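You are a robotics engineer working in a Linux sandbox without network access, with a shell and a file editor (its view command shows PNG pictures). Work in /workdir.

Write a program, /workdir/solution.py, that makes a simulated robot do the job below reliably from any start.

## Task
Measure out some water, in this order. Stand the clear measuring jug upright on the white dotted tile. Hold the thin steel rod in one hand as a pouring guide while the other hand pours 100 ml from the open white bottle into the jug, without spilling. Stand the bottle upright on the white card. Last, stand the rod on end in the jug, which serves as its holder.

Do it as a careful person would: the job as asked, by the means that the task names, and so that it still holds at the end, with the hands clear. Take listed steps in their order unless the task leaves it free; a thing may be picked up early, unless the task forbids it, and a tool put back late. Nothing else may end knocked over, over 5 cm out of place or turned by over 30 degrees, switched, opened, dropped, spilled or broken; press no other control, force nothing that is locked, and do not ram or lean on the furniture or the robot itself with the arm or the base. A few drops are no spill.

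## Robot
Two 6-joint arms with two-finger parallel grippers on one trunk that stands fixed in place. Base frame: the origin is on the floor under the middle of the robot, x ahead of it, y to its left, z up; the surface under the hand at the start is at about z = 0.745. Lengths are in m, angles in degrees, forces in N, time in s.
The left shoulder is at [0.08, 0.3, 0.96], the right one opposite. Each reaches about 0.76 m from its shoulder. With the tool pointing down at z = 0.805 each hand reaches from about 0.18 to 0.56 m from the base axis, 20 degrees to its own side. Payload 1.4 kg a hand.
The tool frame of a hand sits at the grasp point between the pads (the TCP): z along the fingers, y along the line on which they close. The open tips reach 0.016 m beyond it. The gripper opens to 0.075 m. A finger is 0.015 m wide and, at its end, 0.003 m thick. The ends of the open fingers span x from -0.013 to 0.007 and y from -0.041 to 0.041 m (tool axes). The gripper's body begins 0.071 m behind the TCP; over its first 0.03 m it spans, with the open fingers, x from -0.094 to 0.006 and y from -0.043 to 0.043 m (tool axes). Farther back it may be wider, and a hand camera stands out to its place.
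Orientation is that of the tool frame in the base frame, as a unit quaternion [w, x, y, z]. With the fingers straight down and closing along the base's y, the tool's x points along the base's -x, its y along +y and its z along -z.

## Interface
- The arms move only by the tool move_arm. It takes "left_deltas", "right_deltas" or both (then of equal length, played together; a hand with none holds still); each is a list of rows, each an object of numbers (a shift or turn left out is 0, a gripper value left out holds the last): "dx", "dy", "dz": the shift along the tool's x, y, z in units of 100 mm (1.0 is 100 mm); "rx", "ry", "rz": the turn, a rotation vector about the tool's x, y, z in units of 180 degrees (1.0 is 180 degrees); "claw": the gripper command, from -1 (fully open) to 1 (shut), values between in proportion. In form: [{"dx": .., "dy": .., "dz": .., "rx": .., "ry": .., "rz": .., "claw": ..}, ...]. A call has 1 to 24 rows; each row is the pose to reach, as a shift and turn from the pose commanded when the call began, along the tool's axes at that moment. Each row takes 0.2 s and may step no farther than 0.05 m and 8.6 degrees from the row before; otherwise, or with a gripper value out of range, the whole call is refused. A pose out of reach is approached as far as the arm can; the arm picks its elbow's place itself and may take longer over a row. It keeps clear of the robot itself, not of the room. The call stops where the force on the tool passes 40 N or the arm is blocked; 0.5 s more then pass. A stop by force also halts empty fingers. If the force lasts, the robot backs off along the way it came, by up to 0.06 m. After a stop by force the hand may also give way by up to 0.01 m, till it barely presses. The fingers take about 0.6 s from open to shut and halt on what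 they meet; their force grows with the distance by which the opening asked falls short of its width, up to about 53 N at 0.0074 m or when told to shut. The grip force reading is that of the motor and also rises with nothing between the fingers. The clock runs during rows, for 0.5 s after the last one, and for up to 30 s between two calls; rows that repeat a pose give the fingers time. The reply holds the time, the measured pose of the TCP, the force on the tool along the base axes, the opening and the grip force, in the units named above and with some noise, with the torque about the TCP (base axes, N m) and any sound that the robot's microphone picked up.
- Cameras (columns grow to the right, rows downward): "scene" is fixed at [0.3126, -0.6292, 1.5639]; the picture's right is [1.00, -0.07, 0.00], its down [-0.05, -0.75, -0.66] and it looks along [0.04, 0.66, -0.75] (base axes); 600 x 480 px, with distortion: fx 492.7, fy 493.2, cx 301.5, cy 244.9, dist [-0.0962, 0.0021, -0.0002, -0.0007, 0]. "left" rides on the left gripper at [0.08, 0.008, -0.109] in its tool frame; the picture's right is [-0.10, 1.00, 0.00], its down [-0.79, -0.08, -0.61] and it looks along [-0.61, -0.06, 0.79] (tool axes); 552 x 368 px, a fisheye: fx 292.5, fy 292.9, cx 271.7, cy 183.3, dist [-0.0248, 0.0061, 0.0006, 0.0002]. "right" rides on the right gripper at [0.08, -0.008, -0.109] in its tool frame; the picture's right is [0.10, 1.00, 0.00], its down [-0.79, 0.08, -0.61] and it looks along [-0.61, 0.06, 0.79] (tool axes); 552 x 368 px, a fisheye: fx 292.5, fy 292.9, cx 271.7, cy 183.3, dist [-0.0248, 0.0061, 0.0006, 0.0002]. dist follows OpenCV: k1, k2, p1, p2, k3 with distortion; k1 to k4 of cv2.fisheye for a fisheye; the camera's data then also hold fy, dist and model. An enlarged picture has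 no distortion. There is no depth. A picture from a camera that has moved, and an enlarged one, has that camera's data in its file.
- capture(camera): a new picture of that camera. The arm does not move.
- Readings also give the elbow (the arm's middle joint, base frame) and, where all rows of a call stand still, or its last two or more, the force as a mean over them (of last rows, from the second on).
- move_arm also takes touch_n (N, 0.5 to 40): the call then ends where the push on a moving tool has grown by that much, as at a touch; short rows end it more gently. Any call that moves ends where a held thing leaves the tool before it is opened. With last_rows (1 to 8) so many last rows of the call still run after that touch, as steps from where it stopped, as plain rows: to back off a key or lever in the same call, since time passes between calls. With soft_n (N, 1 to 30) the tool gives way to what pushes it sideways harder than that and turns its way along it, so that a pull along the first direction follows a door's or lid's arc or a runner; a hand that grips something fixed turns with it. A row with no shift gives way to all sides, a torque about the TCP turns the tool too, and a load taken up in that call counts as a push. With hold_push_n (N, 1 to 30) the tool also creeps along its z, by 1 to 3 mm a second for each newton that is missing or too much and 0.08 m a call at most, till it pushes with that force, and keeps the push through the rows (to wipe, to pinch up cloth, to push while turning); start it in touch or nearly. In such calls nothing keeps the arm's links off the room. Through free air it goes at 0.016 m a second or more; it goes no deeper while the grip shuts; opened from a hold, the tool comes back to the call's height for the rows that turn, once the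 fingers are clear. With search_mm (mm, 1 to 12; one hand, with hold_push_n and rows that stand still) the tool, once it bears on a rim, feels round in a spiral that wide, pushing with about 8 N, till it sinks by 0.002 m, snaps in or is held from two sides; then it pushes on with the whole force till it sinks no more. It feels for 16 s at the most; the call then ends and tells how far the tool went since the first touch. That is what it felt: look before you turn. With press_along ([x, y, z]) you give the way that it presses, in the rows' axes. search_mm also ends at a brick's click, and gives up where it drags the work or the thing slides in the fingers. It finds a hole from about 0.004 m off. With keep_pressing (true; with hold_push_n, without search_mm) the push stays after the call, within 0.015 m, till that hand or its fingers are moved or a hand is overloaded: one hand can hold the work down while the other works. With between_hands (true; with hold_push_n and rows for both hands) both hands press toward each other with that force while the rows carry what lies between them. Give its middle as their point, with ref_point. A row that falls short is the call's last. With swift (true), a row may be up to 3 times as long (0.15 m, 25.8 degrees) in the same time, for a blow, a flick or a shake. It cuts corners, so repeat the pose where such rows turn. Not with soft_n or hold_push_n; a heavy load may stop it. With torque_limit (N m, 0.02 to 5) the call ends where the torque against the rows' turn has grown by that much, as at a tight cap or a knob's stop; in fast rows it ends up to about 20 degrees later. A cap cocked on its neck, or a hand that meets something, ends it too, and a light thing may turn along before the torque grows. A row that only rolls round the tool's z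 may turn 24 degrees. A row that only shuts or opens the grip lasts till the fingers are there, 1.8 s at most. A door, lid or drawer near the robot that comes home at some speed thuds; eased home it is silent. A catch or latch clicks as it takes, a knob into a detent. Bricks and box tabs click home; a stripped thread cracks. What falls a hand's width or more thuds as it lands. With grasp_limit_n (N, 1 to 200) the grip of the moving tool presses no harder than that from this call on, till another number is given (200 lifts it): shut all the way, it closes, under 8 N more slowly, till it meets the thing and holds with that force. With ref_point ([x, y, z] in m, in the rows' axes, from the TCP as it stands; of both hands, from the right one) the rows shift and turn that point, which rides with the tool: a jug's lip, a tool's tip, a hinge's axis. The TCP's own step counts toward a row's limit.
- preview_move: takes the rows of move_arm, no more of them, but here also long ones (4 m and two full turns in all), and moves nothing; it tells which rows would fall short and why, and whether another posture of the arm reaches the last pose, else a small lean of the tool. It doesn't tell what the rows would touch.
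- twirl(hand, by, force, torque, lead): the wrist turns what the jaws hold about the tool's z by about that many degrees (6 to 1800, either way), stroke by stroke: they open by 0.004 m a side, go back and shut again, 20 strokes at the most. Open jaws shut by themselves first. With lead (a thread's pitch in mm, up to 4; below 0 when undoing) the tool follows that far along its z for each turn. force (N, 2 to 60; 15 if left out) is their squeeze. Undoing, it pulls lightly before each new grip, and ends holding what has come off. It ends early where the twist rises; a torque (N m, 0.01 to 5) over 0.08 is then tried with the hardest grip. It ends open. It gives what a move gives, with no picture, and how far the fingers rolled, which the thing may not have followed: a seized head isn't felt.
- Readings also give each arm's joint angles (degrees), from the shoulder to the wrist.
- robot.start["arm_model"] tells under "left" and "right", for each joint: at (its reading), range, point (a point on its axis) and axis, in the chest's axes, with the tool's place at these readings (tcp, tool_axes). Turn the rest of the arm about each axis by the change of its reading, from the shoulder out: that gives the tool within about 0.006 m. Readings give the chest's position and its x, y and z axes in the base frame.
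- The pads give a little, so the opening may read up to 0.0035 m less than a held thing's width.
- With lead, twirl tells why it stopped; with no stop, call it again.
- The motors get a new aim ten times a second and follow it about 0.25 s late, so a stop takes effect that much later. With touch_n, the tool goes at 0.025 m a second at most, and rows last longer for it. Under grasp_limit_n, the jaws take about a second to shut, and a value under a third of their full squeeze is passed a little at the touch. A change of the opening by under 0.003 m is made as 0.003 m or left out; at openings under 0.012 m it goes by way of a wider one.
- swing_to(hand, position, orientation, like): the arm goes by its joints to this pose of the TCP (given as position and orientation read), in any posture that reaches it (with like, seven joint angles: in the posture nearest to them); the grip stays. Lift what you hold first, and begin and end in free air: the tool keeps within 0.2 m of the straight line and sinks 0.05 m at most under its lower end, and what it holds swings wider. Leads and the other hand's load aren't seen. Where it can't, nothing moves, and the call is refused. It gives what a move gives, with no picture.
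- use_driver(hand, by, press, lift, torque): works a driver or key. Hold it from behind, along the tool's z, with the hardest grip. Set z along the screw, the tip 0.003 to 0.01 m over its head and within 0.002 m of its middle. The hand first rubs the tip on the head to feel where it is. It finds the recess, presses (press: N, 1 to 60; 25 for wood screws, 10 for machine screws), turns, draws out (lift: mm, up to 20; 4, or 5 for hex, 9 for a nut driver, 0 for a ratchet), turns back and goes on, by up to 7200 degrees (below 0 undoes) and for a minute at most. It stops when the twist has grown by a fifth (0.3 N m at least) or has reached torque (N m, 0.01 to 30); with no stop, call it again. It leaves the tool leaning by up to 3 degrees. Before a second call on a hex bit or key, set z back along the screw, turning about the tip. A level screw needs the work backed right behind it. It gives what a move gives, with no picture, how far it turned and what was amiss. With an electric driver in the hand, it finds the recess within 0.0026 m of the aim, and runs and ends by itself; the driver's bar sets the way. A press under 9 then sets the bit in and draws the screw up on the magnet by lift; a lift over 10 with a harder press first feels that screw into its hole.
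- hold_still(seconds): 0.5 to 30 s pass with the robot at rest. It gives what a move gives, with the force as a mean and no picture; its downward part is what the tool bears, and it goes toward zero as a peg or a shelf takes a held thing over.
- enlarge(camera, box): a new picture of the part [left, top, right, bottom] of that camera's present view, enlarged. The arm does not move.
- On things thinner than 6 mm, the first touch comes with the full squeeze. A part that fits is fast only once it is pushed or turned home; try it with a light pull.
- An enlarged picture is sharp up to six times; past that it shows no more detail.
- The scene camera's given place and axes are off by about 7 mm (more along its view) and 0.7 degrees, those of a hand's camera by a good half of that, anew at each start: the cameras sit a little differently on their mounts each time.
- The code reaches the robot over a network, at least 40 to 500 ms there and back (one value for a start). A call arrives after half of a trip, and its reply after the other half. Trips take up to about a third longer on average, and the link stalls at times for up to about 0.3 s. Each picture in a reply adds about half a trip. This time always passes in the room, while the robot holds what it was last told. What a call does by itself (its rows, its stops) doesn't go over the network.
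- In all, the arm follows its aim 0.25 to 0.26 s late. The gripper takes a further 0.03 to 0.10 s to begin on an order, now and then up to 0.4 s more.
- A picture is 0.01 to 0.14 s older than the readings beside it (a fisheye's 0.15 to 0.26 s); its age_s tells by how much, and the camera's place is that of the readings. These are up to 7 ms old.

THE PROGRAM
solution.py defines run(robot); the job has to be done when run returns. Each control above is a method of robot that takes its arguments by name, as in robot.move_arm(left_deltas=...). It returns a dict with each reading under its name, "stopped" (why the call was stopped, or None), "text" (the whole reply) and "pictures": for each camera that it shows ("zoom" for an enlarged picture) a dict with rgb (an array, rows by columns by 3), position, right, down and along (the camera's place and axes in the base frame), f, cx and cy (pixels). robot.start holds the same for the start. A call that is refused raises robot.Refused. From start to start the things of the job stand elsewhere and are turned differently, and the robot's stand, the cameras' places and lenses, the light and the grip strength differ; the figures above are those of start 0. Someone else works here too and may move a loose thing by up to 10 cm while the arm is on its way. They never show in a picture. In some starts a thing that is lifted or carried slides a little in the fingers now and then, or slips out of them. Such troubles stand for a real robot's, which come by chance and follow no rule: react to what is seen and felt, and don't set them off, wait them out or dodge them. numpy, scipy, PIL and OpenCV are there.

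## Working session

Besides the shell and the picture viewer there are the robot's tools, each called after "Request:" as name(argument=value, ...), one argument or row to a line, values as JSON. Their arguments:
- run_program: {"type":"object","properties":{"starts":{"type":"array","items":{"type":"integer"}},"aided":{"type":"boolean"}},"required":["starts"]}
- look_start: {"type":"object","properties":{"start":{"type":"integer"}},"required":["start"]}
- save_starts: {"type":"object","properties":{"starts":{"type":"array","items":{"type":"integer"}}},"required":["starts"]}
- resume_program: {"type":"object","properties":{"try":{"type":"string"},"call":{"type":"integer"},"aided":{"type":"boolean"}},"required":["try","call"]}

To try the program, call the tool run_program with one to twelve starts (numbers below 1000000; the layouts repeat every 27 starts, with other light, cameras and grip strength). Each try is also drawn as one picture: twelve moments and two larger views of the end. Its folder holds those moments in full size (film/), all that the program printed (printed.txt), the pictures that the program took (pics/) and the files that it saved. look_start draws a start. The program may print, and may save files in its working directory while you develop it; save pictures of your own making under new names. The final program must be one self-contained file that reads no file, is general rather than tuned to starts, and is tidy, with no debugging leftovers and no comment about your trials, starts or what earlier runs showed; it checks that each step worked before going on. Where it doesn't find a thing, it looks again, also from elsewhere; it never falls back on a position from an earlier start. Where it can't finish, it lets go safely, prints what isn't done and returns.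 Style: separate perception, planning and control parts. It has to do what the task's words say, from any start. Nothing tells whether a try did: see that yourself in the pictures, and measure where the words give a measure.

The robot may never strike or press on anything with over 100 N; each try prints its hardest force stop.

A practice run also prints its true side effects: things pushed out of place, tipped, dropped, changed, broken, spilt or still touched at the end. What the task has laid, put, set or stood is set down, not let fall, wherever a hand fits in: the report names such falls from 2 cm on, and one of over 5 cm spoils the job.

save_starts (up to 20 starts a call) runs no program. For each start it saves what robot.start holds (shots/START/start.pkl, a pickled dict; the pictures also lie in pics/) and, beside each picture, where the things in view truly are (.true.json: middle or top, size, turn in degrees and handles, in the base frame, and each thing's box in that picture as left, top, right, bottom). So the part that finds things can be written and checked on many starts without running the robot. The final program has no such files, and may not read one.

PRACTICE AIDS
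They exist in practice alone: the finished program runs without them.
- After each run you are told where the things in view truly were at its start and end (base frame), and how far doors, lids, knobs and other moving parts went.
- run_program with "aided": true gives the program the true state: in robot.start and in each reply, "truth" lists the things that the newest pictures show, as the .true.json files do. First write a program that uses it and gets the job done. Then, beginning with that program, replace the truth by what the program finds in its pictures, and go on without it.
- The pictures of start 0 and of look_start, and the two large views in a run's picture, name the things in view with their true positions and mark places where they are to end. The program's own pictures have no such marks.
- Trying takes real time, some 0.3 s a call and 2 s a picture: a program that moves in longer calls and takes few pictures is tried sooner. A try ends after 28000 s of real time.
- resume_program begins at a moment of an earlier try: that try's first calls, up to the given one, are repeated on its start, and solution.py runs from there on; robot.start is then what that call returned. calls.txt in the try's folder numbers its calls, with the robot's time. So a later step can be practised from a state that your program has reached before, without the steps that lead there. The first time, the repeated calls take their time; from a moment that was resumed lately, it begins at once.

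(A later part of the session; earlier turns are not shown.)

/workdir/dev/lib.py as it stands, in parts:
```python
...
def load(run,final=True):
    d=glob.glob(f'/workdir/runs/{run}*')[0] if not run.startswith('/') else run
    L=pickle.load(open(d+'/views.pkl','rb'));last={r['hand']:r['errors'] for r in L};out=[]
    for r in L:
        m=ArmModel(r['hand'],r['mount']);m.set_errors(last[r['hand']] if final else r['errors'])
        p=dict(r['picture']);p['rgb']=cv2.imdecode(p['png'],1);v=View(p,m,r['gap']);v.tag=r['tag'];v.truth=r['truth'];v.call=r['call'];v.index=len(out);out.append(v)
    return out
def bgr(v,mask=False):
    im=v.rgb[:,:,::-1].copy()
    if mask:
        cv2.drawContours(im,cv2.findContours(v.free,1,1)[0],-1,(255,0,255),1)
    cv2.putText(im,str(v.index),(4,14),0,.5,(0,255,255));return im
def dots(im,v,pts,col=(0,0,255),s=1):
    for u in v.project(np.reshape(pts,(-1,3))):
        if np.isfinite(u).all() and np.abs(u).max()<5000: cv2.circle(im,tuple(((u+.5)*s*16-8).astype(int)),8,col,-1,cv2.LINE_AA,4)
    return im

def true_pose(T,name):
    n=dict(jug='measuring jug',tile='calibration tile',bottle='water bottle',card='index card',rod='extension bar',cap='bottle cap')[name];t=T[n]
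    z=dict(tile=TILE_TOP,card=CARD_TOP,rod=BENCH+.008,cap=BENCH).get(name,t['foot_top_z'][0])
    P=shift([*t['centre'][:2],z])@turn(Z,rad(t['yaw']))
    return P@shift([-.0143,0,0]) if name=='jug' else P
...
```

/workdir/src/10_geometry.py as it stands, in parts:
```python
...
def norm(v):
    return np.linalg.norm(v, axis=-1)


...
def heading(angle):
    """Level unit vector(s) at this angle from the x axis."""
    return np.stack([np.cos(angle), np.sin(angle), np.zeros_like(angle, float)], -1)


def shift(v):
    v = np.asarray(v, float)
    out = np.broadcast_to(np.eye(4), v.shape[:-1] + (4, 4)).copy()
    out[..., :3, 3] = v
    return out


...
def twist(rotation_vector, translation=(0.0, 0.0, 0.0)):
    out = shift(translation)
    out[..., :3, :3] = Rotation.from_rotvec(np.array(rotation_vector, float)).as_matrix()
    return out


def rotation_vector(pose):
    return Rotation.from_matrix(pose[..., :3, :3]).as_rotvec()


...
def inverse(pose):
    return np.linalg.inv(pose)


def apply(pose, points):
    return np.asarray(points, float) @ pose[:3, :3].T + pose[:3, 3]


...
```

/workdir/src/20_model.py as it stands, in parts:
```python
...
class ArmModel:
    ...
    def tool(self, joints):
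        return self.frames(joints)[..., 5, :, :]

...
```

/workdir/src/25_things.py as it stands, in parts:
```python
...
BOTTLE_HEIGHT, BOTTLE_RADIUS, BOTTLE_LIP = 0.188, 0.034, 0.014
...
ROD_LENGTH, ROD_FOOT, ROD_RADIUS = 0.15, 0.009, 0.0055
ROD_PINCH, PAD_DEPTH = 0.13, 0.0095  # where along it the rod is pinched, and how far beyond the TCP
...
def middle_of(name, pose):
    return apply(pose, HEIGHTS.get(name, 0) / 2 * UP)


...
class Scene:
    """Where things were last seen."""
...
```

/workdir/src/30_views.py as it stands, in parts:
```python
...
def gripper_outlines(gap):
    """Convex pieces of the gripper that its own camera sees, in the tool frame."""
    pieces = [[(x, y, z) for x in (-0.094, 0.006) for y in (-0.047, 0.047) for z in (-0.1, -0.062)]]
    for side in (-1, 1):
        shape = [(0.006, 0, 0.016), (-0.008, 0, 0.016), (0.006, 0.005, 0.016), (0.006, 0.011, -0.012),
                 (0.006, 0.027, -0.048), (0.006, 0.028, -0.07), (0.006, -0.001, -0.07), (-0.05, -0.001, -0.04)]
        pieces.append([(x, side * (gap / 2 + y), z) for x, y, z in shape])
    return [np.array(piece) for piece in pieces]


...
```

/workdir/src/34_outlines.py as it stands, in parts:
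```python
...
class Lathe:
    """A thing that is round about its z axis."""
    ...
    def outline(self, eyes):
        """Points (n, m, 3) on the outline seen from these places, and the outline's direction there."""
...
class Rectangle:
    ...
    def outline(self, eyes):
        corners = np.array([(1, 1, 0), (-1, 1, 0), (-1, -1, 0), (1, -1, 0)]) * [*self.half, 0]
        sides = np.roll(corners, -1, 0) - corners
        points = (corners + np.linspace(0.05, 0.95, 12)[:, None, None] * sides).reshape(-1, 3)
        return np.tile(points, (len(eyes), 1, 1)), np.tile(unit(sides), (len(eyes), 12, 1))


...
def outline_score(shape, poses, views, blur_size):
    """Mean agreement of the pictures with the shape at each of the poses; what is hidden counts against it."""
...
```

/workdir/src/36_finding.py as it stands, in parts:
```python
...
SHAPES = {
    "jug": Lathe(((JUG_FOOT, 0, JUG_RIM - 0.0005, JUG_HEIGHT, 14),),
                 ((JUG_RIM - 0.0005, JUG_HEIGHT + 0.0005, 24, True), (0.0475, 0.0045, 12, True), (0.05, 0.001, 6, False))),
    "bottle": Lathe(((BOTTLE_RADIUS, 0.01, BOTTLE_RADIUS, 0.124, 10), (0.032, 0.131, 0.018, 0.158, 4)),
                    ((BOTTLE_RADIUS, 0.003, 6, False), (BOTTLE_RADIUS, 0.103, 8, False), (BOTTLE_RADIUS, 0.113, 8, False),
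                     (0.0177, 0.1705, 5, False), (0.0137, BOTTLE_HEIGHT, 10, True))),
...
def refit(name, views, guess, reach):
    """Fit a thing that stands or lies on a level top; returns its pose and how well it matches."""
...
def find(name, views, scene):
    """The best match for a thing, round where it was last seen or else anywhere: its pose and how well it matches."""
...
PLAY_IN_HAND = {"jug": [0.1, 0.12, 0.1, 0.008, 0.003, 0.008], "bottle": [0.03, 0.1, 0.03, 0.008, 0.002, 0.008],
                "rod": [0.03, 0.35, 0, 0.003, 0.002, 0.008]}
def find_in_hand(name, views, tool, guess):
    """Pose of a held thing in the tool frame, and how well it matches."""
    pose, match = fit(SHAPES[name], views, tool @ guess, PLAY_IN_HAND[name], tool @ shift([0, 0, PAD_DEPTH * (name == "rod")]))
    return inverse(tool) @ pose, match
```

View /workdir/pics/k1.png

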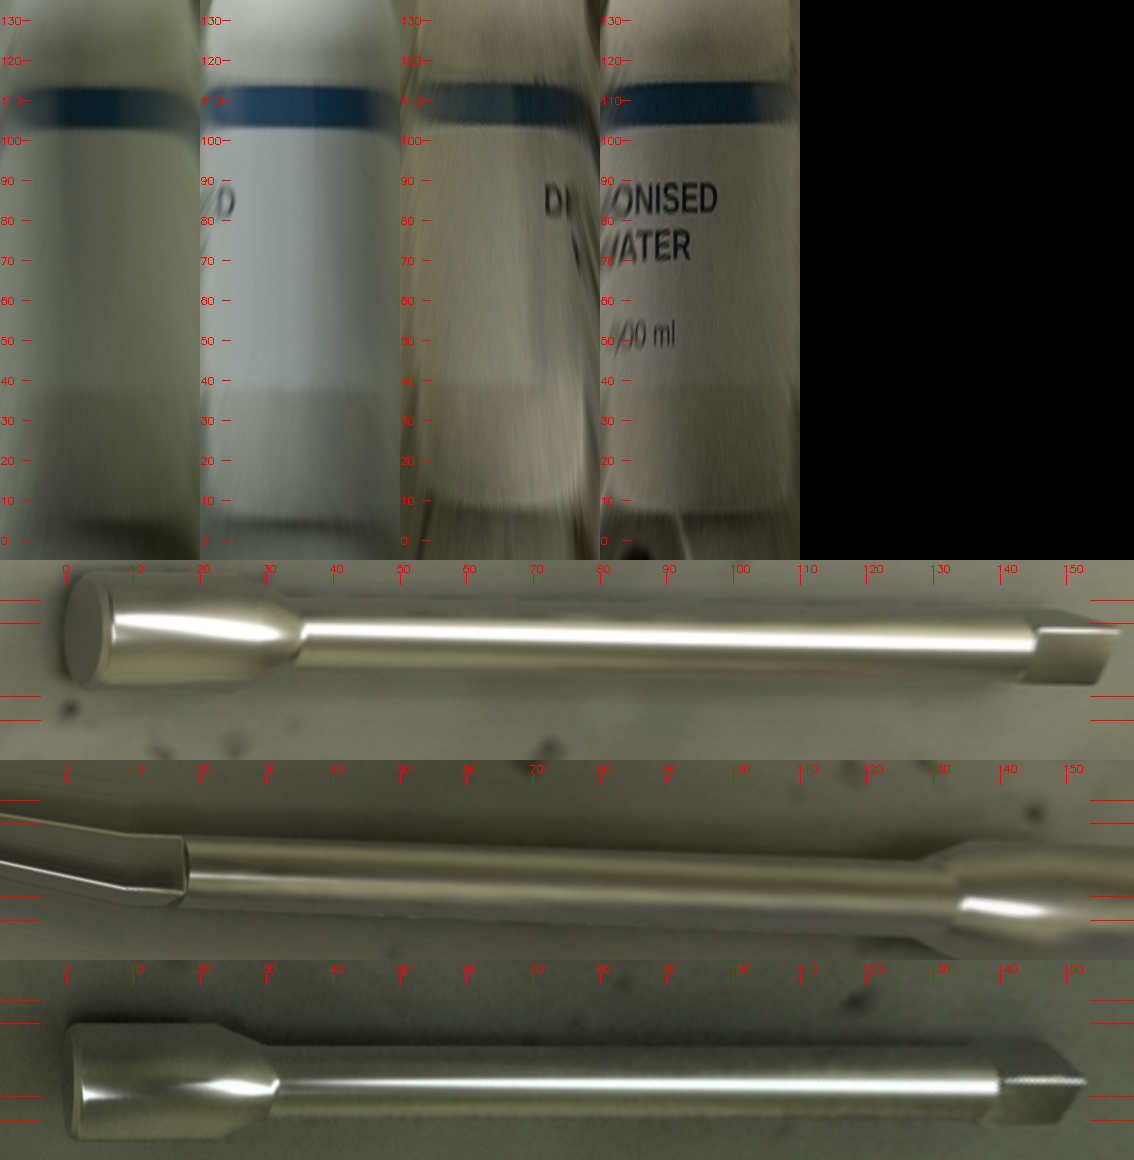

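```bash
cd /workdir && python3 - <<'E'
import re
p='src/30_views.py';s=open(p).read()
s=s.replace("for z in (-0.1, -0.062)]]","for z in (-0.1, -0.069)]]")
open(p,'w').write(s)
E
cat > dev/k7.py <<'E'
from lib import *
import itertools,time
SHAPES['rod']=Lathe(((ROD_FOOT, 0.001, ROD_FOOT, 0.022, 5), (ROD_FOOT, 0.022, ROD_RADIUS, 0.03, 2),(ROD_RADIUS, 0.03, ROD_RADIUS, 0.135, 10)), ((ROD_FOOT, 0, 8, False),(0.005,0.139,4,False),(0.005,0.15,16,True)))
SHAPES['bottle']=Lathe(((BOTTLE_RADIUS, 0.01, BOTTLE_RADIUS, 0.124, 10), (0.032, 0.131, 0.018, 0.158, 4)),
                    ((BOTTLE_RADIUS, 0.004, 6, False),(BOTTLE_RADIUS, 0.038, 8, False), (BOTTLE_RADIUS, 0.103, 8, False), (BOTTLE_RADIUS, 0.113, 8, False),
                     (0.0177, 0.1705, 5, False), (0.0137, BOTTLE_HEIGHT, 10, True)))
rng=np.random.default_rng(1)
which=sys.argv[1]
cases={'rod':(('013_start6',(99,119,162,164)),('013_start2',(106,117,162,165))),'bottle':(('013_start6',(116,120,149)),('013_start2',(116,120,151))),'jug':(('013_start6',(76,79)),('013_start2',(83,84)))}[which]
ims=[]
for run,idx in cases:
    V=load(run,False);R=pickle.load(open(f'/workdir/runs/{run}/views.pkl','rb'))
    name,ih0,_=R[idx[0]]['held'][V[idx[0]].model.name];F=shift([0,0,PAD_DEPTH*(name=='rod')])
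    for i in idx:
        v=V[i];out=[]
        for k in range(5):
            d=np.zeros(6) if k==0 else rng.choice([-1,1],6)*np.array(PLAY_IN_HAND[name])*rng.uniform(.3,1,6)*[.5,.6,.5,.6,.3,1]
            g=F@twist(d[:3],d[3:])@inverse(F)@ih0
            P,m=find_in_hand(name,[v],v.tool,g)
            if k==0: im=bgr(v,True);pts,_=SHAPES[name].outline((apply(inverse(v.tool@P),v.eye))[None]);ims.append(dots(im,v,apply(v.tool@P,pts[0])))
            D=inverse(F)@P@inverse(ih0)@F
            out.append(f'{m:.2f} '+' '.join(f'{x:5.1f}' for x in np.r_[np.degrees(rotation_vector(D)),D[:3,3]*1e3]))
        print(run,i,'nominal %.2f'%outline_score(SHAPES[name],(v.tool@ih0)[None],[v],.0007)[0]);print('\n'.join(out))
cv2.imwrite('/workdir/pics/k1.png',np.vstack([np.hstack(ims[:len(ims)//2]),np.hstack(ims[len(ims)//2:])]))
E
cd dev && python3 k7.py rod; python3 k7.py bottle
```

```text
013_start6 99 nominal 0.40
0.58   0.3  -2.5  -0.0  -0.1   0.3   6.7
0.59   0.3  -0.7   0.0  -0.4   0.6  -6.0
0.58   0.3  -2.6  -0.0   0.2   0.4   6.2
0.58   0.2  -2.1  -0.0  -1.8   0.2   9.4
0.58   0.3  -2.1   0.0  -1.8   0.2   9.3
013_start6 119 nominal 0.29
0.43  -0.2  -1.2   0.0  -1.3  -1.8   7.0
0.42  -0.1  -1.5   0.0  -0.2  -1.6   5.6
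0.43  -0.0  -1.2   0.0  -1.9  -1.6   8.7
0.43  -0.2  -1.1   0.0  -2.2  -1.9   8.8
0.42  -0.1  -1.9  -0.0   1.1  -1.5   3.7
013_start6 162 nominal 0.33
0.46  -0.0  -2.1  -0.0   0.3  -0.9   5.5
0.46   0.1  -1.7   0.0  -1.6  -0.9   8.5
0.46  -0.0  -2.3  -0.0   1.0  -0.9   4.3
0.46   0.2  -2.3   0.0   0.9  -0.4   4.2
0.46  -0.3  -2.5  -0.0   1.7  -1.2   3.2
013_start6 164 nominal 0.24
0.38   0.5  -4.2   0.0   0.3   0.3   2.7
0.39   0.6  -4.5   0.0   1.7   0.5   0.4
0.39   0.5  -4.6  -0.1   1.8   0.4   0.4
0.38   0.5  -4.1  -0.0  -0.1   0.4   3.3
0.38   0.6  -4.3   0.1   0.9   0.5   1.7
013_start2 106 nominal 0.34
0.53   0.5  -3.6  -0.0   0.5  -0.0   6.9
0.48   0.4  -3.0   0.0   1.0  -0.1   1.7
0.53   0.4  -3.1   0.0  -1.7  -0.2  10.0
0.53   0.5  -3.5   0.0  -0.3  -0.1   8.1
0.49   0.3  -2.3  -0.0   0.1  -0.1   0.0
013_start2 117 nominal 0.30
0.43   0.7  -2.3   0.0  -1.9  -0.4  10.9
0.43   0.7  -2.2   0.0  -2.1  -0.1  10.9
0.44   0.7  -1.8   0.1  -3.9  -0.5  13.9
0.44   0.7  -1.7  -0.1  -4.1  -0.5  14.2
0.43   0.7  -2.3  -0.1  -1.3  -0.3   9.9
013_start2 162 nominal 0.26
0.45  -0.2  -2.8   0.0  -2.1  -1.8  12.3
0.45  -0.2  -2.7   0.0  -2.2  -1.9  12.6
0.41  -0.2  -0.9  -0.0  -2.9  -2.0   1.3
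0.45  -0.2  -2.6  -0.0  -2.7  -2.0  13.5
0.44   0.8  -2.4   0.0  -2.9   0.1  12.6
013_start2 165 nominal 0.25
0.51   0.1  -1.2   0.0  -3.0  -0.1  -0.4
0.50   0.1  -1.3  -0.0  -2.5  -0.1  -0.9
0.51   0.0  -0.9   0.0  -4.2  -0.2   1.3
0.51   0.0  -0.9   0.0  -4.2  -0.3   1.6
0.51   0.0  -0.8  -0.0  -4.6  -0.3   2.0
013_start6 116 nominal 0.34
0.43  -0.0  -2.2   0.1   0.5   0.6  -1.6
0.43  -0.5  -2.1  -0.2   0.5   0.6  -1.6
0.43  -0.2  -2.2  -0.1   0.4   0.7  -1.6
0.43   0.5  -2.1   0.3   0.5   0.6  -1.6
0.43   0.6  -2.0   0.3   0.5   0.6  -1.6
013_start6 120 nominal 0.32
0.39  -0.6  -1.5   0.8   0.4  -0.2  -1.2
0.39  -0.4  -1.5   1.0   0.4  -0.2  -1.2
0.38   0.5  -1.7   0.9   0.4   0.2  -1.3
0.39  -1.1  -1.5   0.6   0.4  -0.2  -1.1
0.39  -1.0  -1.4   0.7   0.4  -0.2  -1.2
013_start6 149 nominal 0.35
0.41  -0.2  -1.5   0.6   0.7   0.1  -1.4
0.33   0.2   6.4  -0.1   1.0   0.3  11.6
0.41  -0.6  -1.5   0.5   0.7   0.0  -1.3
0.41  -0.2  -1.3   0.7   0.7  -0.1  -1.2
0.41  -0.6  -1.4   0.5   0.7  -0.0  -1.3
013_start2 116 nominal 0.11
0.30  -0.0  -2.0   0.1  -2.3  -0.3  -0.7
0.31   0.1  -2.1   0.0  -2.4  -0.2  -0.7
0.30  -0.8  -2.1  -0.3  -2.5  -0.2  -0.6
0.30  -0.6  -2.2  -0.3  -2.4  -0.2  -0.7
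0.23   0.7  -2.9   0.5   5.8   0.2   4.3
013_start2 120 nominal 0.11
0.31   0.1  -1.6  -0.2  -2.1  -0.1  -0.8
0.31   0.6  -1.6   0.1  -2.1  -0.1  -0.8
0.25   0.9   6.6  -1.5  -2.6   0.7  12.1
0.25   0.4   6.5  -1.5  -2.5   0.5  12.0
0.31   0.4  -1.7  -0.1  -2.1  -0.1  -0.7
013_start2 151 nominal 0.16
0.31   0.1  -1.4   0.1  -1.9  -0.3  -0.6
0.32   0.9  -1.2   0.6  -1.8  -0.4  -0.6
0.29  -0.4   8.7  -2.4  -0.5   1.7  10.8
0.31   0.3  -1.6  -0.1  -1.9  -0.1  -0.9
0.32  -0.3  -1.8  -0.4  -2.0  -0.0  -0.8
```

```bash
cd /workdir/dev && python3 k7.py jug
```

```text
013_start6 76 nominal 0.13
0.28   0.1  -0.3  -1.0   1.0   3.4   1.4
0.28  -1.1  -0.4  -2.2   2.3   3.3   0.1
0.28   0.1  -0.3  -1.2   1.1   3.4   1.3
0.28   2.6  -0.0   1.4  -1.5   3.3   3.9
0.28   2.9  -0.0   1.7  -1.8   3.3   4.2
013_start6 79 nominal 0.20
0.36   0.4  -0.6  -0.3   1.1   3.4   0.8
0.36  -0.5  -0.6  -0.9   1.8   3.3  -0.4
0.36   2.4  -0.4   1.8  -1.0   3.3   2.7
0.36  -0.8  -0.7  -1.5   2.3   3.3  -0.5
0.36  -2.1  -0.9  -2.8   3.8   3.3  -2.0
013_start2 83 nominal 0.15
0.31  -0.2   4.7   2.8  -1.7   1.0  -3.8
0.31   3.1   5.2   4.6  -3.3   0.8  -0.2
0.31  -2.0   4.5   1.8  -0.8   1.0  -5.8
0.31  -1.3   4.7   2.2  -1.2   1.1  -4.9
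0.31  -1.9   4.6   1.9  -0.8   1.1  -5.6
013_start2 84 nominal 0.18
0.30   2.1  -0.1  -0.6   0.7   0.5  -3.6
0.30   0.9  -0.2  -1.3   1.5   0.5  -4.9
0.30  -1.9  -0.4  -2.9   3.1   0.4  -7.9
0.30  -0.1  -0.3  -1.9   2.1   0.5  -6.0
0.30   4.5   0.1   1.0  -1.0   0.3  -1.1
```

View /workdir/pics/k1.png

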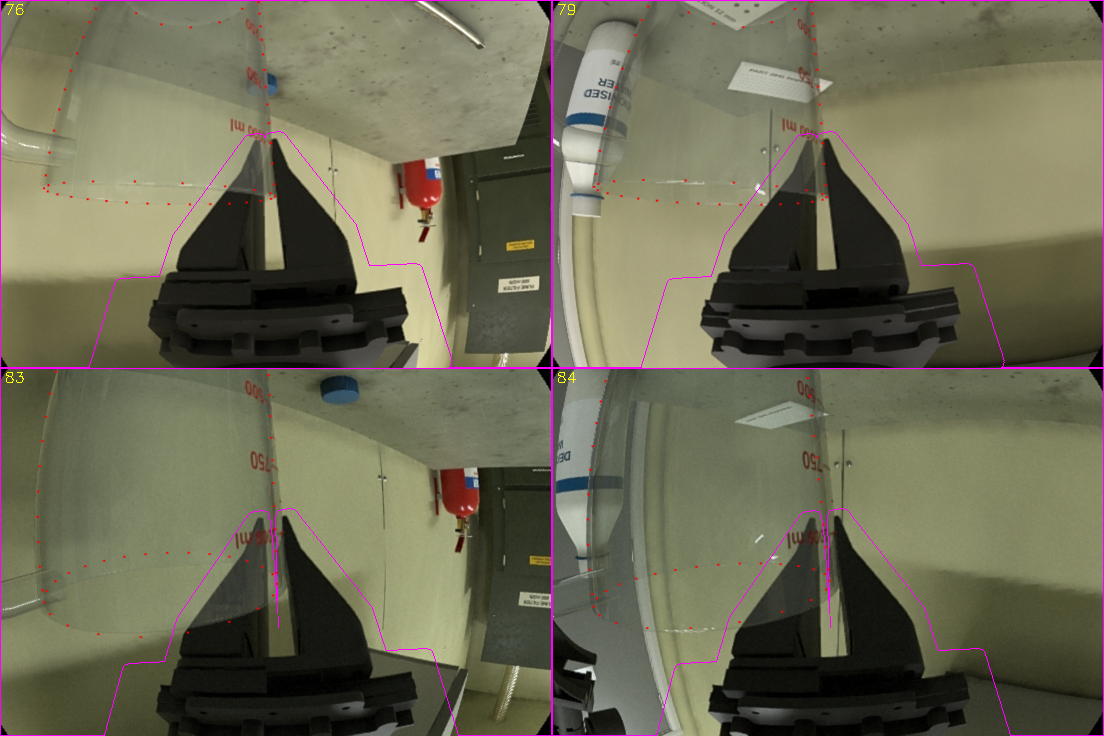

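```bash
cd /workdir && cat > dev/k8.py <<'E'
from lib import *
for d in sorted(glob.glob('/workdir/runs/*')):
    if not os.path.exists(d+'/views.pkl') or (len(sys.argv)>1 and sys.argv[1] not in d): continue
    R=pickle.load(open(d+'/views.pkl','rb'));last={}
    for i,r in enumerate(R):
        for n,t in (r['truth'] or {}).items() if isinstance(r['truth'],dict) else []:
            held=[h[0] for h in (r.get('held') or {}).values()]
            if n in last and norm(np.array(t['centre'])-last[n][0]['centre'])>.004 and not any(h and h in n.replace('extension bar','rod') for h in held):
                print(d[14:],n,'view',last[n][1],'->',i,'t',last[n][2],r.get('t'),last[n][0]['centre'],t['centre'],last[n][0]['yaw'],t['yaw'],t['tilt'],'hands',{k:v[2][:3,3].round(2) for k,v in (r.get('held') or {}).items()})
            if n not in last or t.get('call')!=last[n][0].get('call'): last[n]=(t,i,r.get('t'))
E
cd dev && python3 k8.py; grep -n -i "stop\|left the" ../runs/010*/printed.txt ../runs/011*/printed.txt | head; grep -n "" ../runs/011*/printed.txt | tail -30 | cut -c1-220
```

```text
008_start0 measuring jug view 0 -> 30 t None None [0.571, -0.065, 0.817] [0.564, -0.067, 0.851] -155.0 -168.0 2 hands {}
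008_start0 measuring jug view 0 -> 31 t None None [0.571, -0.065, 0.817] [0.314, -0.046, 0.849] -155.0 102.0 3 hands {}
008_start0 measuring jug view 0 -> 32 t None None [0.571, -0.065, 0.817] [0.319, -0.05, 0.841] -155.0 102.0 3 hands {}
008_start0 measuring jug view 0 -> 33 t None None [0.571, -0.065, 0.817] [0.32, -0.057, 0.833] -155.0 101.0 0 hands {}
008_start0 measuring jug view 0 -> 34 t None None [0.571, -0.065, 0.817] [0.32, -0.057, 0.833] -155.0 101.0 0 hands {}
008_start0 measuring jug view 0 -> 35 t None None [0.571, -0.065, 0.817] [0.32, -0.057, 0.833] -155.0 101.0 0 hands {}
008_start0 measuring jug view 0 -> 36 t None None [0.571, -0.065, 0.817] [0.32, -0.057, 0.833] -155.0 101.0 0 hands {}
008_start0 measuring jug view 0 -> 37 t None None [0.571, -0.065, 0.817] [0.32, -0.057, 0.833] -155.0 101.0 0 hands {}
008_start0 water bottle view 0 -> 37 t None None [0.391, -0.187, 0.839] [0.391, -0.182, 0.872] 163.0 166.0 1 hands {}
008_start0 measuring jug view 0 -> 38 t None None [0.571, -0.065, 0.817] [0.32, -0.057, 0.833] -155.0 101.0 0 hands {}
008_start0 water bottle view 0 -> 38 t None None [0.391, -0.187, 0.839] [0.32, -0.177, 0.872] 163.0 175.0 2 hands {}
008_start0 measuring jug view 0 -> 39 t None None [0.571, -0.065, 0.817] [0.32, -0.057, 0.833] -155.0 101.0 0 hands {}
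008_start0 water bottle view 0 -> 39 t None None [0.391, -0.187, 0.839] [0.32, -0.177, 0.872] 163.0 175.0 2 hands {}
008_start0 measuring jug view 0 -> 40 t None None [0.571, -0.065, 0.817] [0.32, -0.057, 0.833] -155.0 101.0 0 hands {}
008_start0 water bottle view 0 -> 40 t None None [0.391, -0.187, 0.839] [0.311, -0.181, 0.896] 163.0 176.0 25 hands {}
008_start0 measuring jug view 0 -> 41 t None None [0.571, -0.065, 0.817] [0.32, -0.057, 0.833] -155.0 101.0 0 hands {}
008_start0 water bottle view 0 -> 41 t None None [0.391, -0.187, 0.839] [0.312, -0.176, 0.919] 163.0 178.0 45 hands {}
008_start0 measuring jug view 0 -> 42 t None None [0.571, -0.065, 0.817] [0.32, -0.057, 0.833] -155.0 101.0 0 hands {}
008_start0 water bottle view 0 -> 42 t None None [0.391, -0.187, 0.839] [0.311, -0.179, 0.919] 163.0 178.0 50 hands {}
008_start0 measuring jug view 0 -> 43 t None None [0.571, -0.065, 0.817] [0.32, -0.057, 0.833] -155.0 101.0 0 hands {}
008_start0 water bottle view 0 -> 43 t None None [0.391, -0.187, 0.839] [0.311, -0.18, 0.919] 163.0 178.0 53 hands {}
008_start0 measuring jug view 0 -> 44 t None None [0.571, -0.065, 0.817] [0.32, -0.057, 0.833] -155.0 101.0 0 hands {}
008_start0 water bottle view 0 -> 44 t None None [0.391, -0.187, 0.839] [0.311, -0.181, 0.919] 163.0 178.0 56 hands {}
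008_start0 measuring jug view 0 -> 45 t None None [0.571, -0.065, 0.817] [0.32, -0.057, 0.833] -155.0 101.0 0 hands {}
008_start0 water bottle view 0 -> 45 t None None [0.391, -0.187, 0.839] [0.311, -0.182, 0.92] 163.0 179.0 58 hands {}
008_start0 measuring jug view 0 -> 46 t None None [0.571, -0.065, 0.817] [0.32, -0.057, 0.833] -155.0 101.0 0 hands {}
008_start0 water bottle view 0 -> 46 t None None [0.391, -0.187, 0.839] [0.311, -0.182, 0.922] 163.0 179.0 61 hands {}
008_start0 measuring jug view 0 -> 47 t None None [0.571, -0.065, 0.817] [0.32, -0.057, 0.833] -155.0 101.0 0 hands {}
008_start0 water bottle view 0 -> 47 t None None [0.391, -0.187, 0.839] [0.312, -0.184, 0.924] 163.0 179.0 64 hands {}
008_start0 measuring jug view 0 -> 48 t None None [0.571, -0.065, 0.817] [0.32, -0.057, 0.833] -155.0 101.0 0 hands {}
008_start0 water bottle view 0 -> 48 t None None [0.391, -0.187, 0.839] [0.312, -0.185, 0.927] 163.0 179.0 67 hands {}
008_start0 measuring jug view 0 -> 49 t None None [0.571, -0.065, 0.817] [0.32, -0.057, 0.833] -155.0 101.0 0 hands {}
008_start0 water bottle view 0 -> 49 t None None [0.391, -0.187, 0.839] [0.311, -0.186, 0.929] 163.0 179.0 70 hands {}
008_start0 measuring jug view 0 -> 50 t None None [0.571, -0.065, 0.817] [0.32, -0.057, 0.833] -155.0 101.0 0 hands {}
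008_start0 water bottle view 0 -> 50 t None None [0.391, -0.187, 0.839] [0.312, -0.187, 0.933] 163.0 180.0 73 hands {}
008_start0 measuring jug view 0 -> 51 t None None [0.571, -0.065, 0.817] [0.32, -0.057, 0.833] -155.0 101.0 0 hands {}
008_start0 water bottle view 0 -> 51 t None None [0.391, -0.187, 0.839] [0.313, -0.187, 0.936] 163.0 180.0 75 hands {}
008_start0 measuring jug view 0 -> 52 t None None [0.571, -0.065, 0.817] [0.32, -0.057, 0.833] -155.0 101.0 0 hands {}
008_start0 water bottle view 0 -> 52 t None None [0.391, -0.187, 0.839] [0.313, -0.188, 0.939] 163.0 180.0 78 hands {}
008_start0 measuring jug view 0 -> 53 t None None [0.571, -0.065, 0.817] [0.32, -0.057, 0.833] -155.0 101.0 0 hands {}
008_start0 water bottle view 0 -> 53 t None None [0.391, -0.187, 0.839] [0.313, -0.187, 0.942] 163.0 180.0 81 hands {}
008_start0 measuring jug view 0 -> 54 t None None [0.571, -0.065, 0.817] [0.32, -0.057, 0.833] -155.0 101.0 0 hands {}
008_start0 water bottle view 0 -> 54 t None None [0.391, -0.187, 0.839] [0.313, -0.186, 0.947] 163.0 180.0 84 hands {}
008_start0 measuring jug view 0 -> 55 t None None [0.571, -0.065, 0.817] [0.32, -0.057, 0.833] -155.0 101.0 0 hands {}
008_start0 water bottle view 0 -> 55 t None None [0.391, -0.187, 0.839] [0.313, -0.186, 0.951] 163.0 180.0 87 hands {}
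008_start0 measuring jug view 0 -> 56 t None None [0.571, -0.065, 0.817] [0.32, -0.057, 0.833] -155.0 101.0 0 hands {}
008_start0 water bottle view 0 -> 56 t None None [0.391, -0.187, 0.839] [0.313, -0.187, 0.956] 163.0 180.0 90 hands {}
008_start0 measuring jug view 0 -> 57 t None None [0.571, -0.065, 0.817] [0.32, -0.057, 0.833] -155.0 101.0 0 hands {}
008_start0 water bottle view 0 -> 57 t None None [0.391, -0.187, 0.839] [0.314, -0.186, 0.962] 163.0 -180.0 93 hands {}
008_start0 measuring jug view 0 -> 58 t None None [0.571, -0.065, 0.817] [0.32, -0.057, 0.833] -155.0 101.0 0 hands {}
008_start0 water bottle view 0 -> 58 t None None [0.391, -0.187, 0.839] [0.319, -0.176, 0.878] 163.0 176.0 3 hands {}
010_start0 extension bar view 0 -> 5 t None None [0.356, 0.167, 0.754] [0.357, 0.165, 0.791] 127.0 125.0 2 hands {}
010_start0 extension bar view 0 -> 6 t None None [0.356, 0.167, 0.754] [0.374, 0.166, 0.752] 127.0 125.0 89 hands {}
010_start0 extension bar view 0 -> 7 t None None [0.356, 0.167, 0.754] [0.374, 0.166, 0.752] 127.0 125.0 90 hands {}
010_start0 extension bar view 0 -> 8 t None None [0.356, 0.167, 0.754] [0.374, 0.166, 0.752] 127.0 125.0 90 hands {}
010_start0 extension bar view 0 -> 9 t None None [0.356, 0.167, 0.754] [0.374, 0.166, 0.752] 127.0 125.0 90 hands {}
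010_start0 extension bar view 0 -> 10 t None None [0.356, 0.167, 0.754] [0.374, 0.166, 0.752] 127.0 125.0 90 hands {}
010_start0 extension bar view 0 -> 11 t None None [0.356, 0.167, 0.754] [0.374, 0.166, 0.752] 127.0 125.0 90 hands {}
011_start0 extension bar view 0 -> 1 t None None [0.355, 0.169, 0.768] [0.358, 0.164, 0.79] 125.0 125.0 1 hands {}
011_start0 extension bar view 0 -> 2 t None None [0.355, 0.169, 0.768] [0.363, 0.156, 0.81] 125.0 125.0 1 hands {}
011_start0 extension bar view 0 -> 3 t None None [0.355, 0.169, 0.768] [0.372, 0.145, 0.83] 125.0 125.0 1 hands {}
011_start0 extension bar view 0 -> 4 t None None [0.355, 0.169, 0.768] [0.394, 0.117, 0.864] 125.0 125.0 0 hands {}
011_start0 extension bar view 0 -> 5 t None None [0.355, 0.169, 0.768] [0.344, 0.17, 0.752] 125.0 121.0 101 hands {}
011_start0 extension bar view 0 -> 6 t None None [0.355, 0.169, 0.768] [0.344, 0.17, 0.752] 125.0 121.0 101 hands {}
011_start0 extension bar view 0 -> 7 t None None [0.355, 0.169, 0.768] [0.342, 0.173, 0.769] 125.0 121.0 87 hands {}
011_start0 extension bar view 0 -> 8 t None None [0.355, 0.169, 0.768] [0.345, 0.169, 0.79] 125.0 121.0 87 hands {}
011_start0 extension bar view 0 -> 9 t None None [0.355, 0.169, 0.768] [0.351, 0.16, 0.81] 125.0 121.0 87 hands {}
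011_start0 extension bar view 0 -> 10 t None None [0.355, 0.169, 0.768] [0.358, 0.148, 0.83] 125.0 121.0 87 hands {}
011_start0 extension bar view 0 -> 11 t None None [0.355, 0.169, 0.768] [0.377, 0.117, 0.864] 125.0 121.0 88 hands {}
011_start0 extension bar view 0 -> 12 t None None [0.355, 0.169, 0.768] [0.398, 0.082, 0.879] 125.0 121.0 88 hands {}
011_start0 extension bar view 0 -> 13 t None None [0.355, 0.169, 0.768] [0.345, 0.172, 0.752] 125.0 122.0 90 hands {}
011_start0 extension bar view 0 -> 14 t None None [0.355, 0.169, 0.768] [0.345, 0.174, 0.762] 125.0 122.0 85 hands {}
011_start0 extension bar view 0 -> 15 t None None [0.355, 0.169, 0.768] [0.347, 0.171, 0.775] 125.0 122.0 86 hands {}
011_start0 extension bar view 0 -> 16 t None None [0.355, 0.169, 0.768] [0.35, 0.166, 0.786] 125.0 122.0 87 hands {}
011_start0 extension bar view 0 -> 17 t None None [0.355, 0.169, 0.768] [0.354, 0.158, 0.797] 125.0 122.0 87 hands {}
011_start0 extension bar view 0 -> 18 t None None [0.355, 0.169, 0.768] [0.371, 0.133, 0.823] 125.0 123.0 89 hands {}
011_start0 extension bar view 0 -> 19 t None None [0.355, 0.169, 0.768] [0.391, 0.102, 0.835] 125.0 123.0 89 hands {}
011_start0 extension bar view 0 -> 20 t None None [0.355, 0.169, 0.768] [0.347, 0.171, 0.752] 125.0 122.0 90 hands {}
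011_start0 extension bar view 0 -> 21 t None None [0.355, 0.169, 0.768] [0.341, 0.174, 0.762] 125.0 122.0 85 hands {}
011_start0 extension bar view 0 -> 22 t None None [0.355, 0.169, 0.768] [0.344, 0.172, 0.775] 125.0 122.0 86 hands {}
011_start0 extension bar view 0 -> 23 t None None [0.355, 0.169, 0.768] [0.348, 0.165, 0.786] 125.0 122.0 86 hands {}
011_start0 extension bar view 0 -> 24 t None None [0.355, 0.169, 0.768] [0.354, 0.159, 0.796] 125.0 122.0 87 hands {}
011_start0 extension bar view 0 -> 25 t None None [0.355, 0.169, 0.768] [0.365, 0.141, 0.815] 125.0 124.0 89 hands {}
011_start0 extension bar view 0 -> 26 t None None [0.355, 0.169, 0.768] [0.386, 0.106, 0.828] 125.0 124.0 90 hands {}
011_start0 extension bar view 0 -> 27 t None None [0.355, 0.169, 0.768] [0.346, 0.171, 0.752] 125.0 122.0 90 hands {}
013_start2 measuring jug view 84 -> 85 t 285.3 307.3 [0.396, -0.042, 0.841] [0.408, -0.049, 0.833] 164.0 163.0 0 hands {'left': array([ 0.43, -0.05,  0.96]), 'right': array([ 0.28, -0.33,  1.01])}
013_start2 water bottle view 151 -> 152 t 622.3 644.3 [0.639, -0.238, 0.878] [0.632, -0.225, 0.841] -64.0 -64.0 0 hands {'left': array([ 0.41, -0.02,  1.03]), 'right': array([ 0.6 , -0.28,  0.98])}
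013_start2 measuring jug view 165 -> 166 t 681.8 700.4 [0.408, -0.049, 0.833] [0.414, -0.051, 0.833] 163.0 164.0 0 hands {'left': array([0.37, 0.1 , 0.89]), 'right': array([ 0.27, -0.33,  1.  ])}
013_start2 extension bar view 165 -> 166 t 681.8 700.4 [0.387, -0.005, 1.014] [0.445, -0.044, 0.829] 115.0 -30.0 76 hands {'left': array([0.37, 0.1 , 0.89]), 'right': array([ 0.27, -0.33,  1.  ])}
013_start6 measuring jug view 79 -> 80 t 219.4 234.8 [0.433, -0.049, 0.853] [0.439, -0.057, 0.833] 175.0 175.0 0 hands {'left': array([ 0.45, -0.04,  0.96]), 'right': array([ 0.28, -0.34,  1.  ])}
013_start6 extension bar view 83 -> 84 t 239.5 252.7 [0.41, 0.32, 0.754] [0.449, 0.346, 0.752] 113.0 124.0 90 hands {'left': array([0.51, 0.06, 0.91]), 'right': array([ 0.28, -0.34,  1.  ])}
013_start6 water bottle view 149 -> 150 t 474.5 494.2 [0.65, -0.144, 0.88] [0.643, -0.146, 0.841] -135.0 -140.0 0 hands {'left': array([ 0.44, -0.03,  1.02]), 'right': array([ 0.61, -0.19,  0.98])}
013_start6 measuring jug view 164 -> 165 t 530.6 546.7 [0.439, -0.056, 0.833] [0.381, 0.084, 0.796] 176.0 -158.0 86 hands {'left': array([0.35, 0.04, 0.92]), 'right': array([ 0.27, -0.33,  1.  ])}
013_start6 extension bar view 164 -> 165 t 530.6 546.7 [0.419, 0.001, 1.002] [0.381, 0.113, 0.753] 122.0 108.0 147 hands {'left': array([0.35, 0.04, 0.92]), 'right': array([ 0.27, -0.33,  1.  ])}
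../runs/010_start0/printed.txt:9:  [stop] 23 move_arm stopped in row 6 (left hand): the held thing left the tool; the commanded pose is now the measured one
../runs/011_start0/printed.txt:14:  [stop] 25 move_arm stopped in row 5 (left hand): the held thing left the tool; the commanded pose is now the measured one
37:10 70 left gap 0.011 grip 5.6 F [0.7, -0.8, -3.7] z [0.3143 0.2186 0.7776]
38:   truth {'name': 'extension bar', 'centre': [0.345, 0.174, 0.762], 'yaw': 122.0, 'tilt': 85, 'foot_top_z': [0.744, 0.78]}
39:20 72 left gap 0.011 grip 6.2 F [-1.6, 2.0, -3.4] z [0.3166 0.2148 0.8002]
40:   truth {'name': 'extension bar', 'centre': [0.347, 0.171, 0.775], 'yaw': 122.0, 'tilt': 86, 'foot_top_z': [0.744, 0.806]}
41:30 74 left gap 0.011 grip 5.0 F [0.8, 1.5, -2.5] z [0.3218 0.2065 0.8194]
42:   truth {'name': 'extension bar', 'centre': [0.35, 0.166, 0.786], 'yaw': 122.0, 'tilt': 87, 'foot_top_z': [0.744, 0.829]}
43:40 76 left gap 0.011 grip 5.5 F [0.6, 0.6, -2.1] z [0.329  0.1951 0.8382]
44:   truth {'name': 'extension bar', 'centre': [0.354, 0.158, 0.797], 'yaw': 122.0, 'tilt': 87, 'foot_top_z': [0.744, 0.85]}
45:60 78 left gap 0.011 grip 5.0 F [-3.5, 2.2, -0.8] z [0.3497 0.1643 0.8717]
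46:   truth {'name': 'extension bar', 'centre': [0.371, 0.133, 0.823], 'yaw': 123.0, 'tilt': 89, 'foot_top_z': [0.76, 0.886]}
47:80 80 left gap 0.011 grip 4.6 F [-3.5, 3.9, -2.5] z [0.3729 0.129  0.8878]
48:   truth {'name': 'extension bar', 'centre': [0.391, 0.102, 0.835], 'yaw': 123.0, 'tilt': 89, 'foot_top_z': [0.768, 0.902]}
49:   truth {'name': 'extension bar', 'centre': [0.347, 0.171, 0.752], 'yaw': 122.0, 'tilt': 90, 'foot_top_z': [0.741, 0.764]}
50:force 1
51:at 95 left gap 0.035 grip 0.0 F [2.6, -0.9, 0.6] z [0.3187 0.217  0.7607]
52:shut 97 left gap 0.011 grip 5.9 F [2.3, 0.0, 0.2] z [0.3163 0.2182 0.7606]
53:10 98 left gap 0.011 grip 4.7 F [0.0, 0.2, -4.4] z [0.3097 0.2209 0.7774]
54:   truth {'name': 'extension bar', 'centre': [0.341, 0.174, 0.762], 'yaw': 122.0, 'tilt': 85, 'foot_top_z': [0.744, 0.78]}
55:20 100 left gap 0.011 grip 4.5 F [0.2, 1.1, -3.8] z [0.3142 0.216  0.8007]
56:   truth {'name': 'extension bar', 'centre': [0.344, 0.172, 0.775], 'yaw': 122.0, 'tilt': 86, 'foot_top_z': [0.744, 0.807]}
57:30 102 left gap 0.011 grip 4.3 F [0.4, 0.3, -3.2] z [0.3192 0.2073 0.8203]
58:   truth {'name': 'extension bar', 'centre': [0.348, 0.165, 0.786], 'yaw': 122.0, 'tilt': 86, 'foot_top_z': [0.744, 0.829]}
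59:40 104 left gap 0.011 grip 4.6 F [-0.7, 1.4, -2.9] z [0.3277 0.1977 0.8373]
60:   truth {'name': 'extension bar', 'centre': [0.354, 0.159, 0.796], 'yaw': 122.0, 'tilt': 87, 'foot_top_z': [0.744, 0.848]}
61:60 106 left gap 0.011 grip 5.0 F [-1.2, 1.6, -0.5] z [0.3476 0.1666 0.8711]
62:   truth {'name': 'extension bar', 'centre': [0.365, 0.141, 0.815], 'yaw': 124.0, 'tilt': 89, 'foot_top_z': [0.745, 0.884]}
63:80 108 left gap 0.011 grip 4.1 F [-4.1, 3.4, -4.6] z [0.3702 0.1296 0.8861]
64:   truth {'name': 'extension bar', 'centre': [0.386, 0.106, 0.828], 'yaw': 124.0, 'tilt': 90, 'foot_top_z': [0.757, 0.899]}
65:   truth {'name': 'extension bar', 'centre': [0.346, 0.171, 0.752], 'yaw': 122.0, 'tilt': 90, 'foot_top_z': [0.741, 0.764]}
66:real time 146 calls 113 pictures 28
```

```bash
cd /workdir && cat runs/013_start3/printed.txt | cut -c1-200; cat > dev/k9.py <<'E'
from lib import *
ims=[]
for run in ('013_start3','013_start6','013_start2'):
    V=load(run,False);R=pickle.load(open(f'/workdir/runs/{run}/views.pkl','rb'))
    for l in open(f'/workdir/runs/{run}/printed.txt'):
        w=l.split()
        if len(w)>5 and w[3]=='find' and w[5]=='1':
            i=int(w[2][1:-1]);name=w[4];v=V[i];sc=Scene(R[i]['edge'],R[i]['scene']);B=sc[name]
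            P0,m0=refit(name,[v],B,.004);P1,m1=find(name,[v],sc)
            away=[refit(name,[v],shift(.04*heading(a))@B,.004)[1] for a in np.arange(8)*.785]
            print(run,i,name,f'{m0:.2f} {m1:.2f}',((middle_of(name,P0)-middle_of(name,B))*1e3).round(),((middle_of(name,P1)-middle_of(name,B))*1e3).round(),np.round(away,2))
            if name=='jug':
                im=bgr(v,True)
                for P,c in ((B,(0,255,0)),(P1,(0,0,255))): dots(im,v,apply(P,SHAPES[name].outline(apply(inverse(P),v.eye)[None])[0][0]),c)
                ims.append(im)
cv2.imwrite('/workdir/pics/k1.png',np.hstack(ims))
E
cd dev; python3 k9.py
```

```text
[141 t182 v69] calibrate 20 1.3 0.8
[141 t182 v69] tile [-0.0106  0.0004  0.    ] err [0. 0. 8.] yaw 100/99 tilt 0.0/0
[141 t182 v69] find bottle 26 0.66 err [-0.  1.  0.] yaw 0/91 tilt 0.0/0
[141 t182 v69] find card 26 0.76 err [0. 1. 1.] yaw 104/-76 tilt 0.0/0
[141 t182 v69] find rod 26 0.51 err [-5. -9. -2.] yaw 164/164 tilt 91.6/0
[141 t182 v69] find jug 26 0.41 err [ 20. -11.   1.] yaw 0/127 tilt 0.0/0
[141 t182 v69]   turn 0.22 err [-3.  0.  1.] yaw 126/127 tilt 0.0/0
[150 t216 v73] tile [-0.0106  0.0004  0.    ] err [ 1. -0.  8.] yaw 100/99 tilt 0.0/0
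[174 t244 v85] find jug 6 0.45 err [ 23. -10.   1.] yaw 0/127 tilt 0.0/0
[174 t244 v85]   turn 0.26 err [-0.  1.  1.] yaw 128/127 tilt 0.0/0
[175 t248 v85] grip left (0.035,) 0.035 0.0 [0.5, 2.3, 0.4]
[183 t264 v88] find jug 1 0.39 err [ 21. -25.   1.] yaw 0/127 tilt 0.0/0
Traceback (most recent call last):
  File "solution.py", line 2027, in run
    try: _run(robot)
         ~~~~^^^^^^^
  File "solution.py", line 1957, in run
    job.stand_jug()
    ~~~~~~~~~~~~~^^
  File "solution.py", line 1823, in stand_jug
    self.take(arm, "jug", self.scene["jug"] @ grasp)
    ~~~~~~~~~^^^^^^^^^^^^^^^^^^^^^^^^^^^^^^^^^^^^^^^
  File "solution.py", line 1744, in take
    self.confirm(name, [arm.look()])
    ~~~~~~~~~~~~^^^^^^^^^^^^^^^^^^^^
  File "solution.py", line 1719, in confirm
    raise Trouble(f"the {name} is no longer where it was")
<run_path>.Trouble: the jug is no longer where it was

real time 240 cpu 35 calls 183 pictures 89
013_start3 88 jug 0.35 0.39 [-2. -2.  0.] [ -2. -15.   0.] [0.2  0.19 0.2  0.2  0.08 0.13 0.24 0.3 ]
013_start6 75 jug 0.31 0.31 [1. 0. 0.] [1. 0. 0.] [ 0.12  0.18 -0.   -0.    0.06  0.18  0.04  0.02]
013_start6 98 rod 0.51 0.51 [-2.  4.  0.] [-2.  4.  0.] [0.04 0.03 0.29 0.35 0.06 0.05 0.21 0.39]
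013_start6 113 bottle 0.63 0.63 [3. 1. 0.] [3. 1. 0.] [0.02 0.14 0.05 0.13 0.01 0.23 0.18 0.14]
013_start2 82 jug 0.47 0.47 [3. 4. 0.] [3. 4. 0.] [0.3  0.36 0.12 0.12 0.21 0.27 0.13 0.17]
013_start2 105 rod 0.44 0.50 [1. 1. 0.] [5. 3. 0.] [0.15 0.03 0.3  0.32 0.06 0.06 0.1  0.36]
013_start2 115 bottle 0.40 0.40 [-2. -1.  0.] [-2. -1.  0.] [-0.01  0.16 -0.03  0.06  0.07  0.12  0.06  0.06]
```

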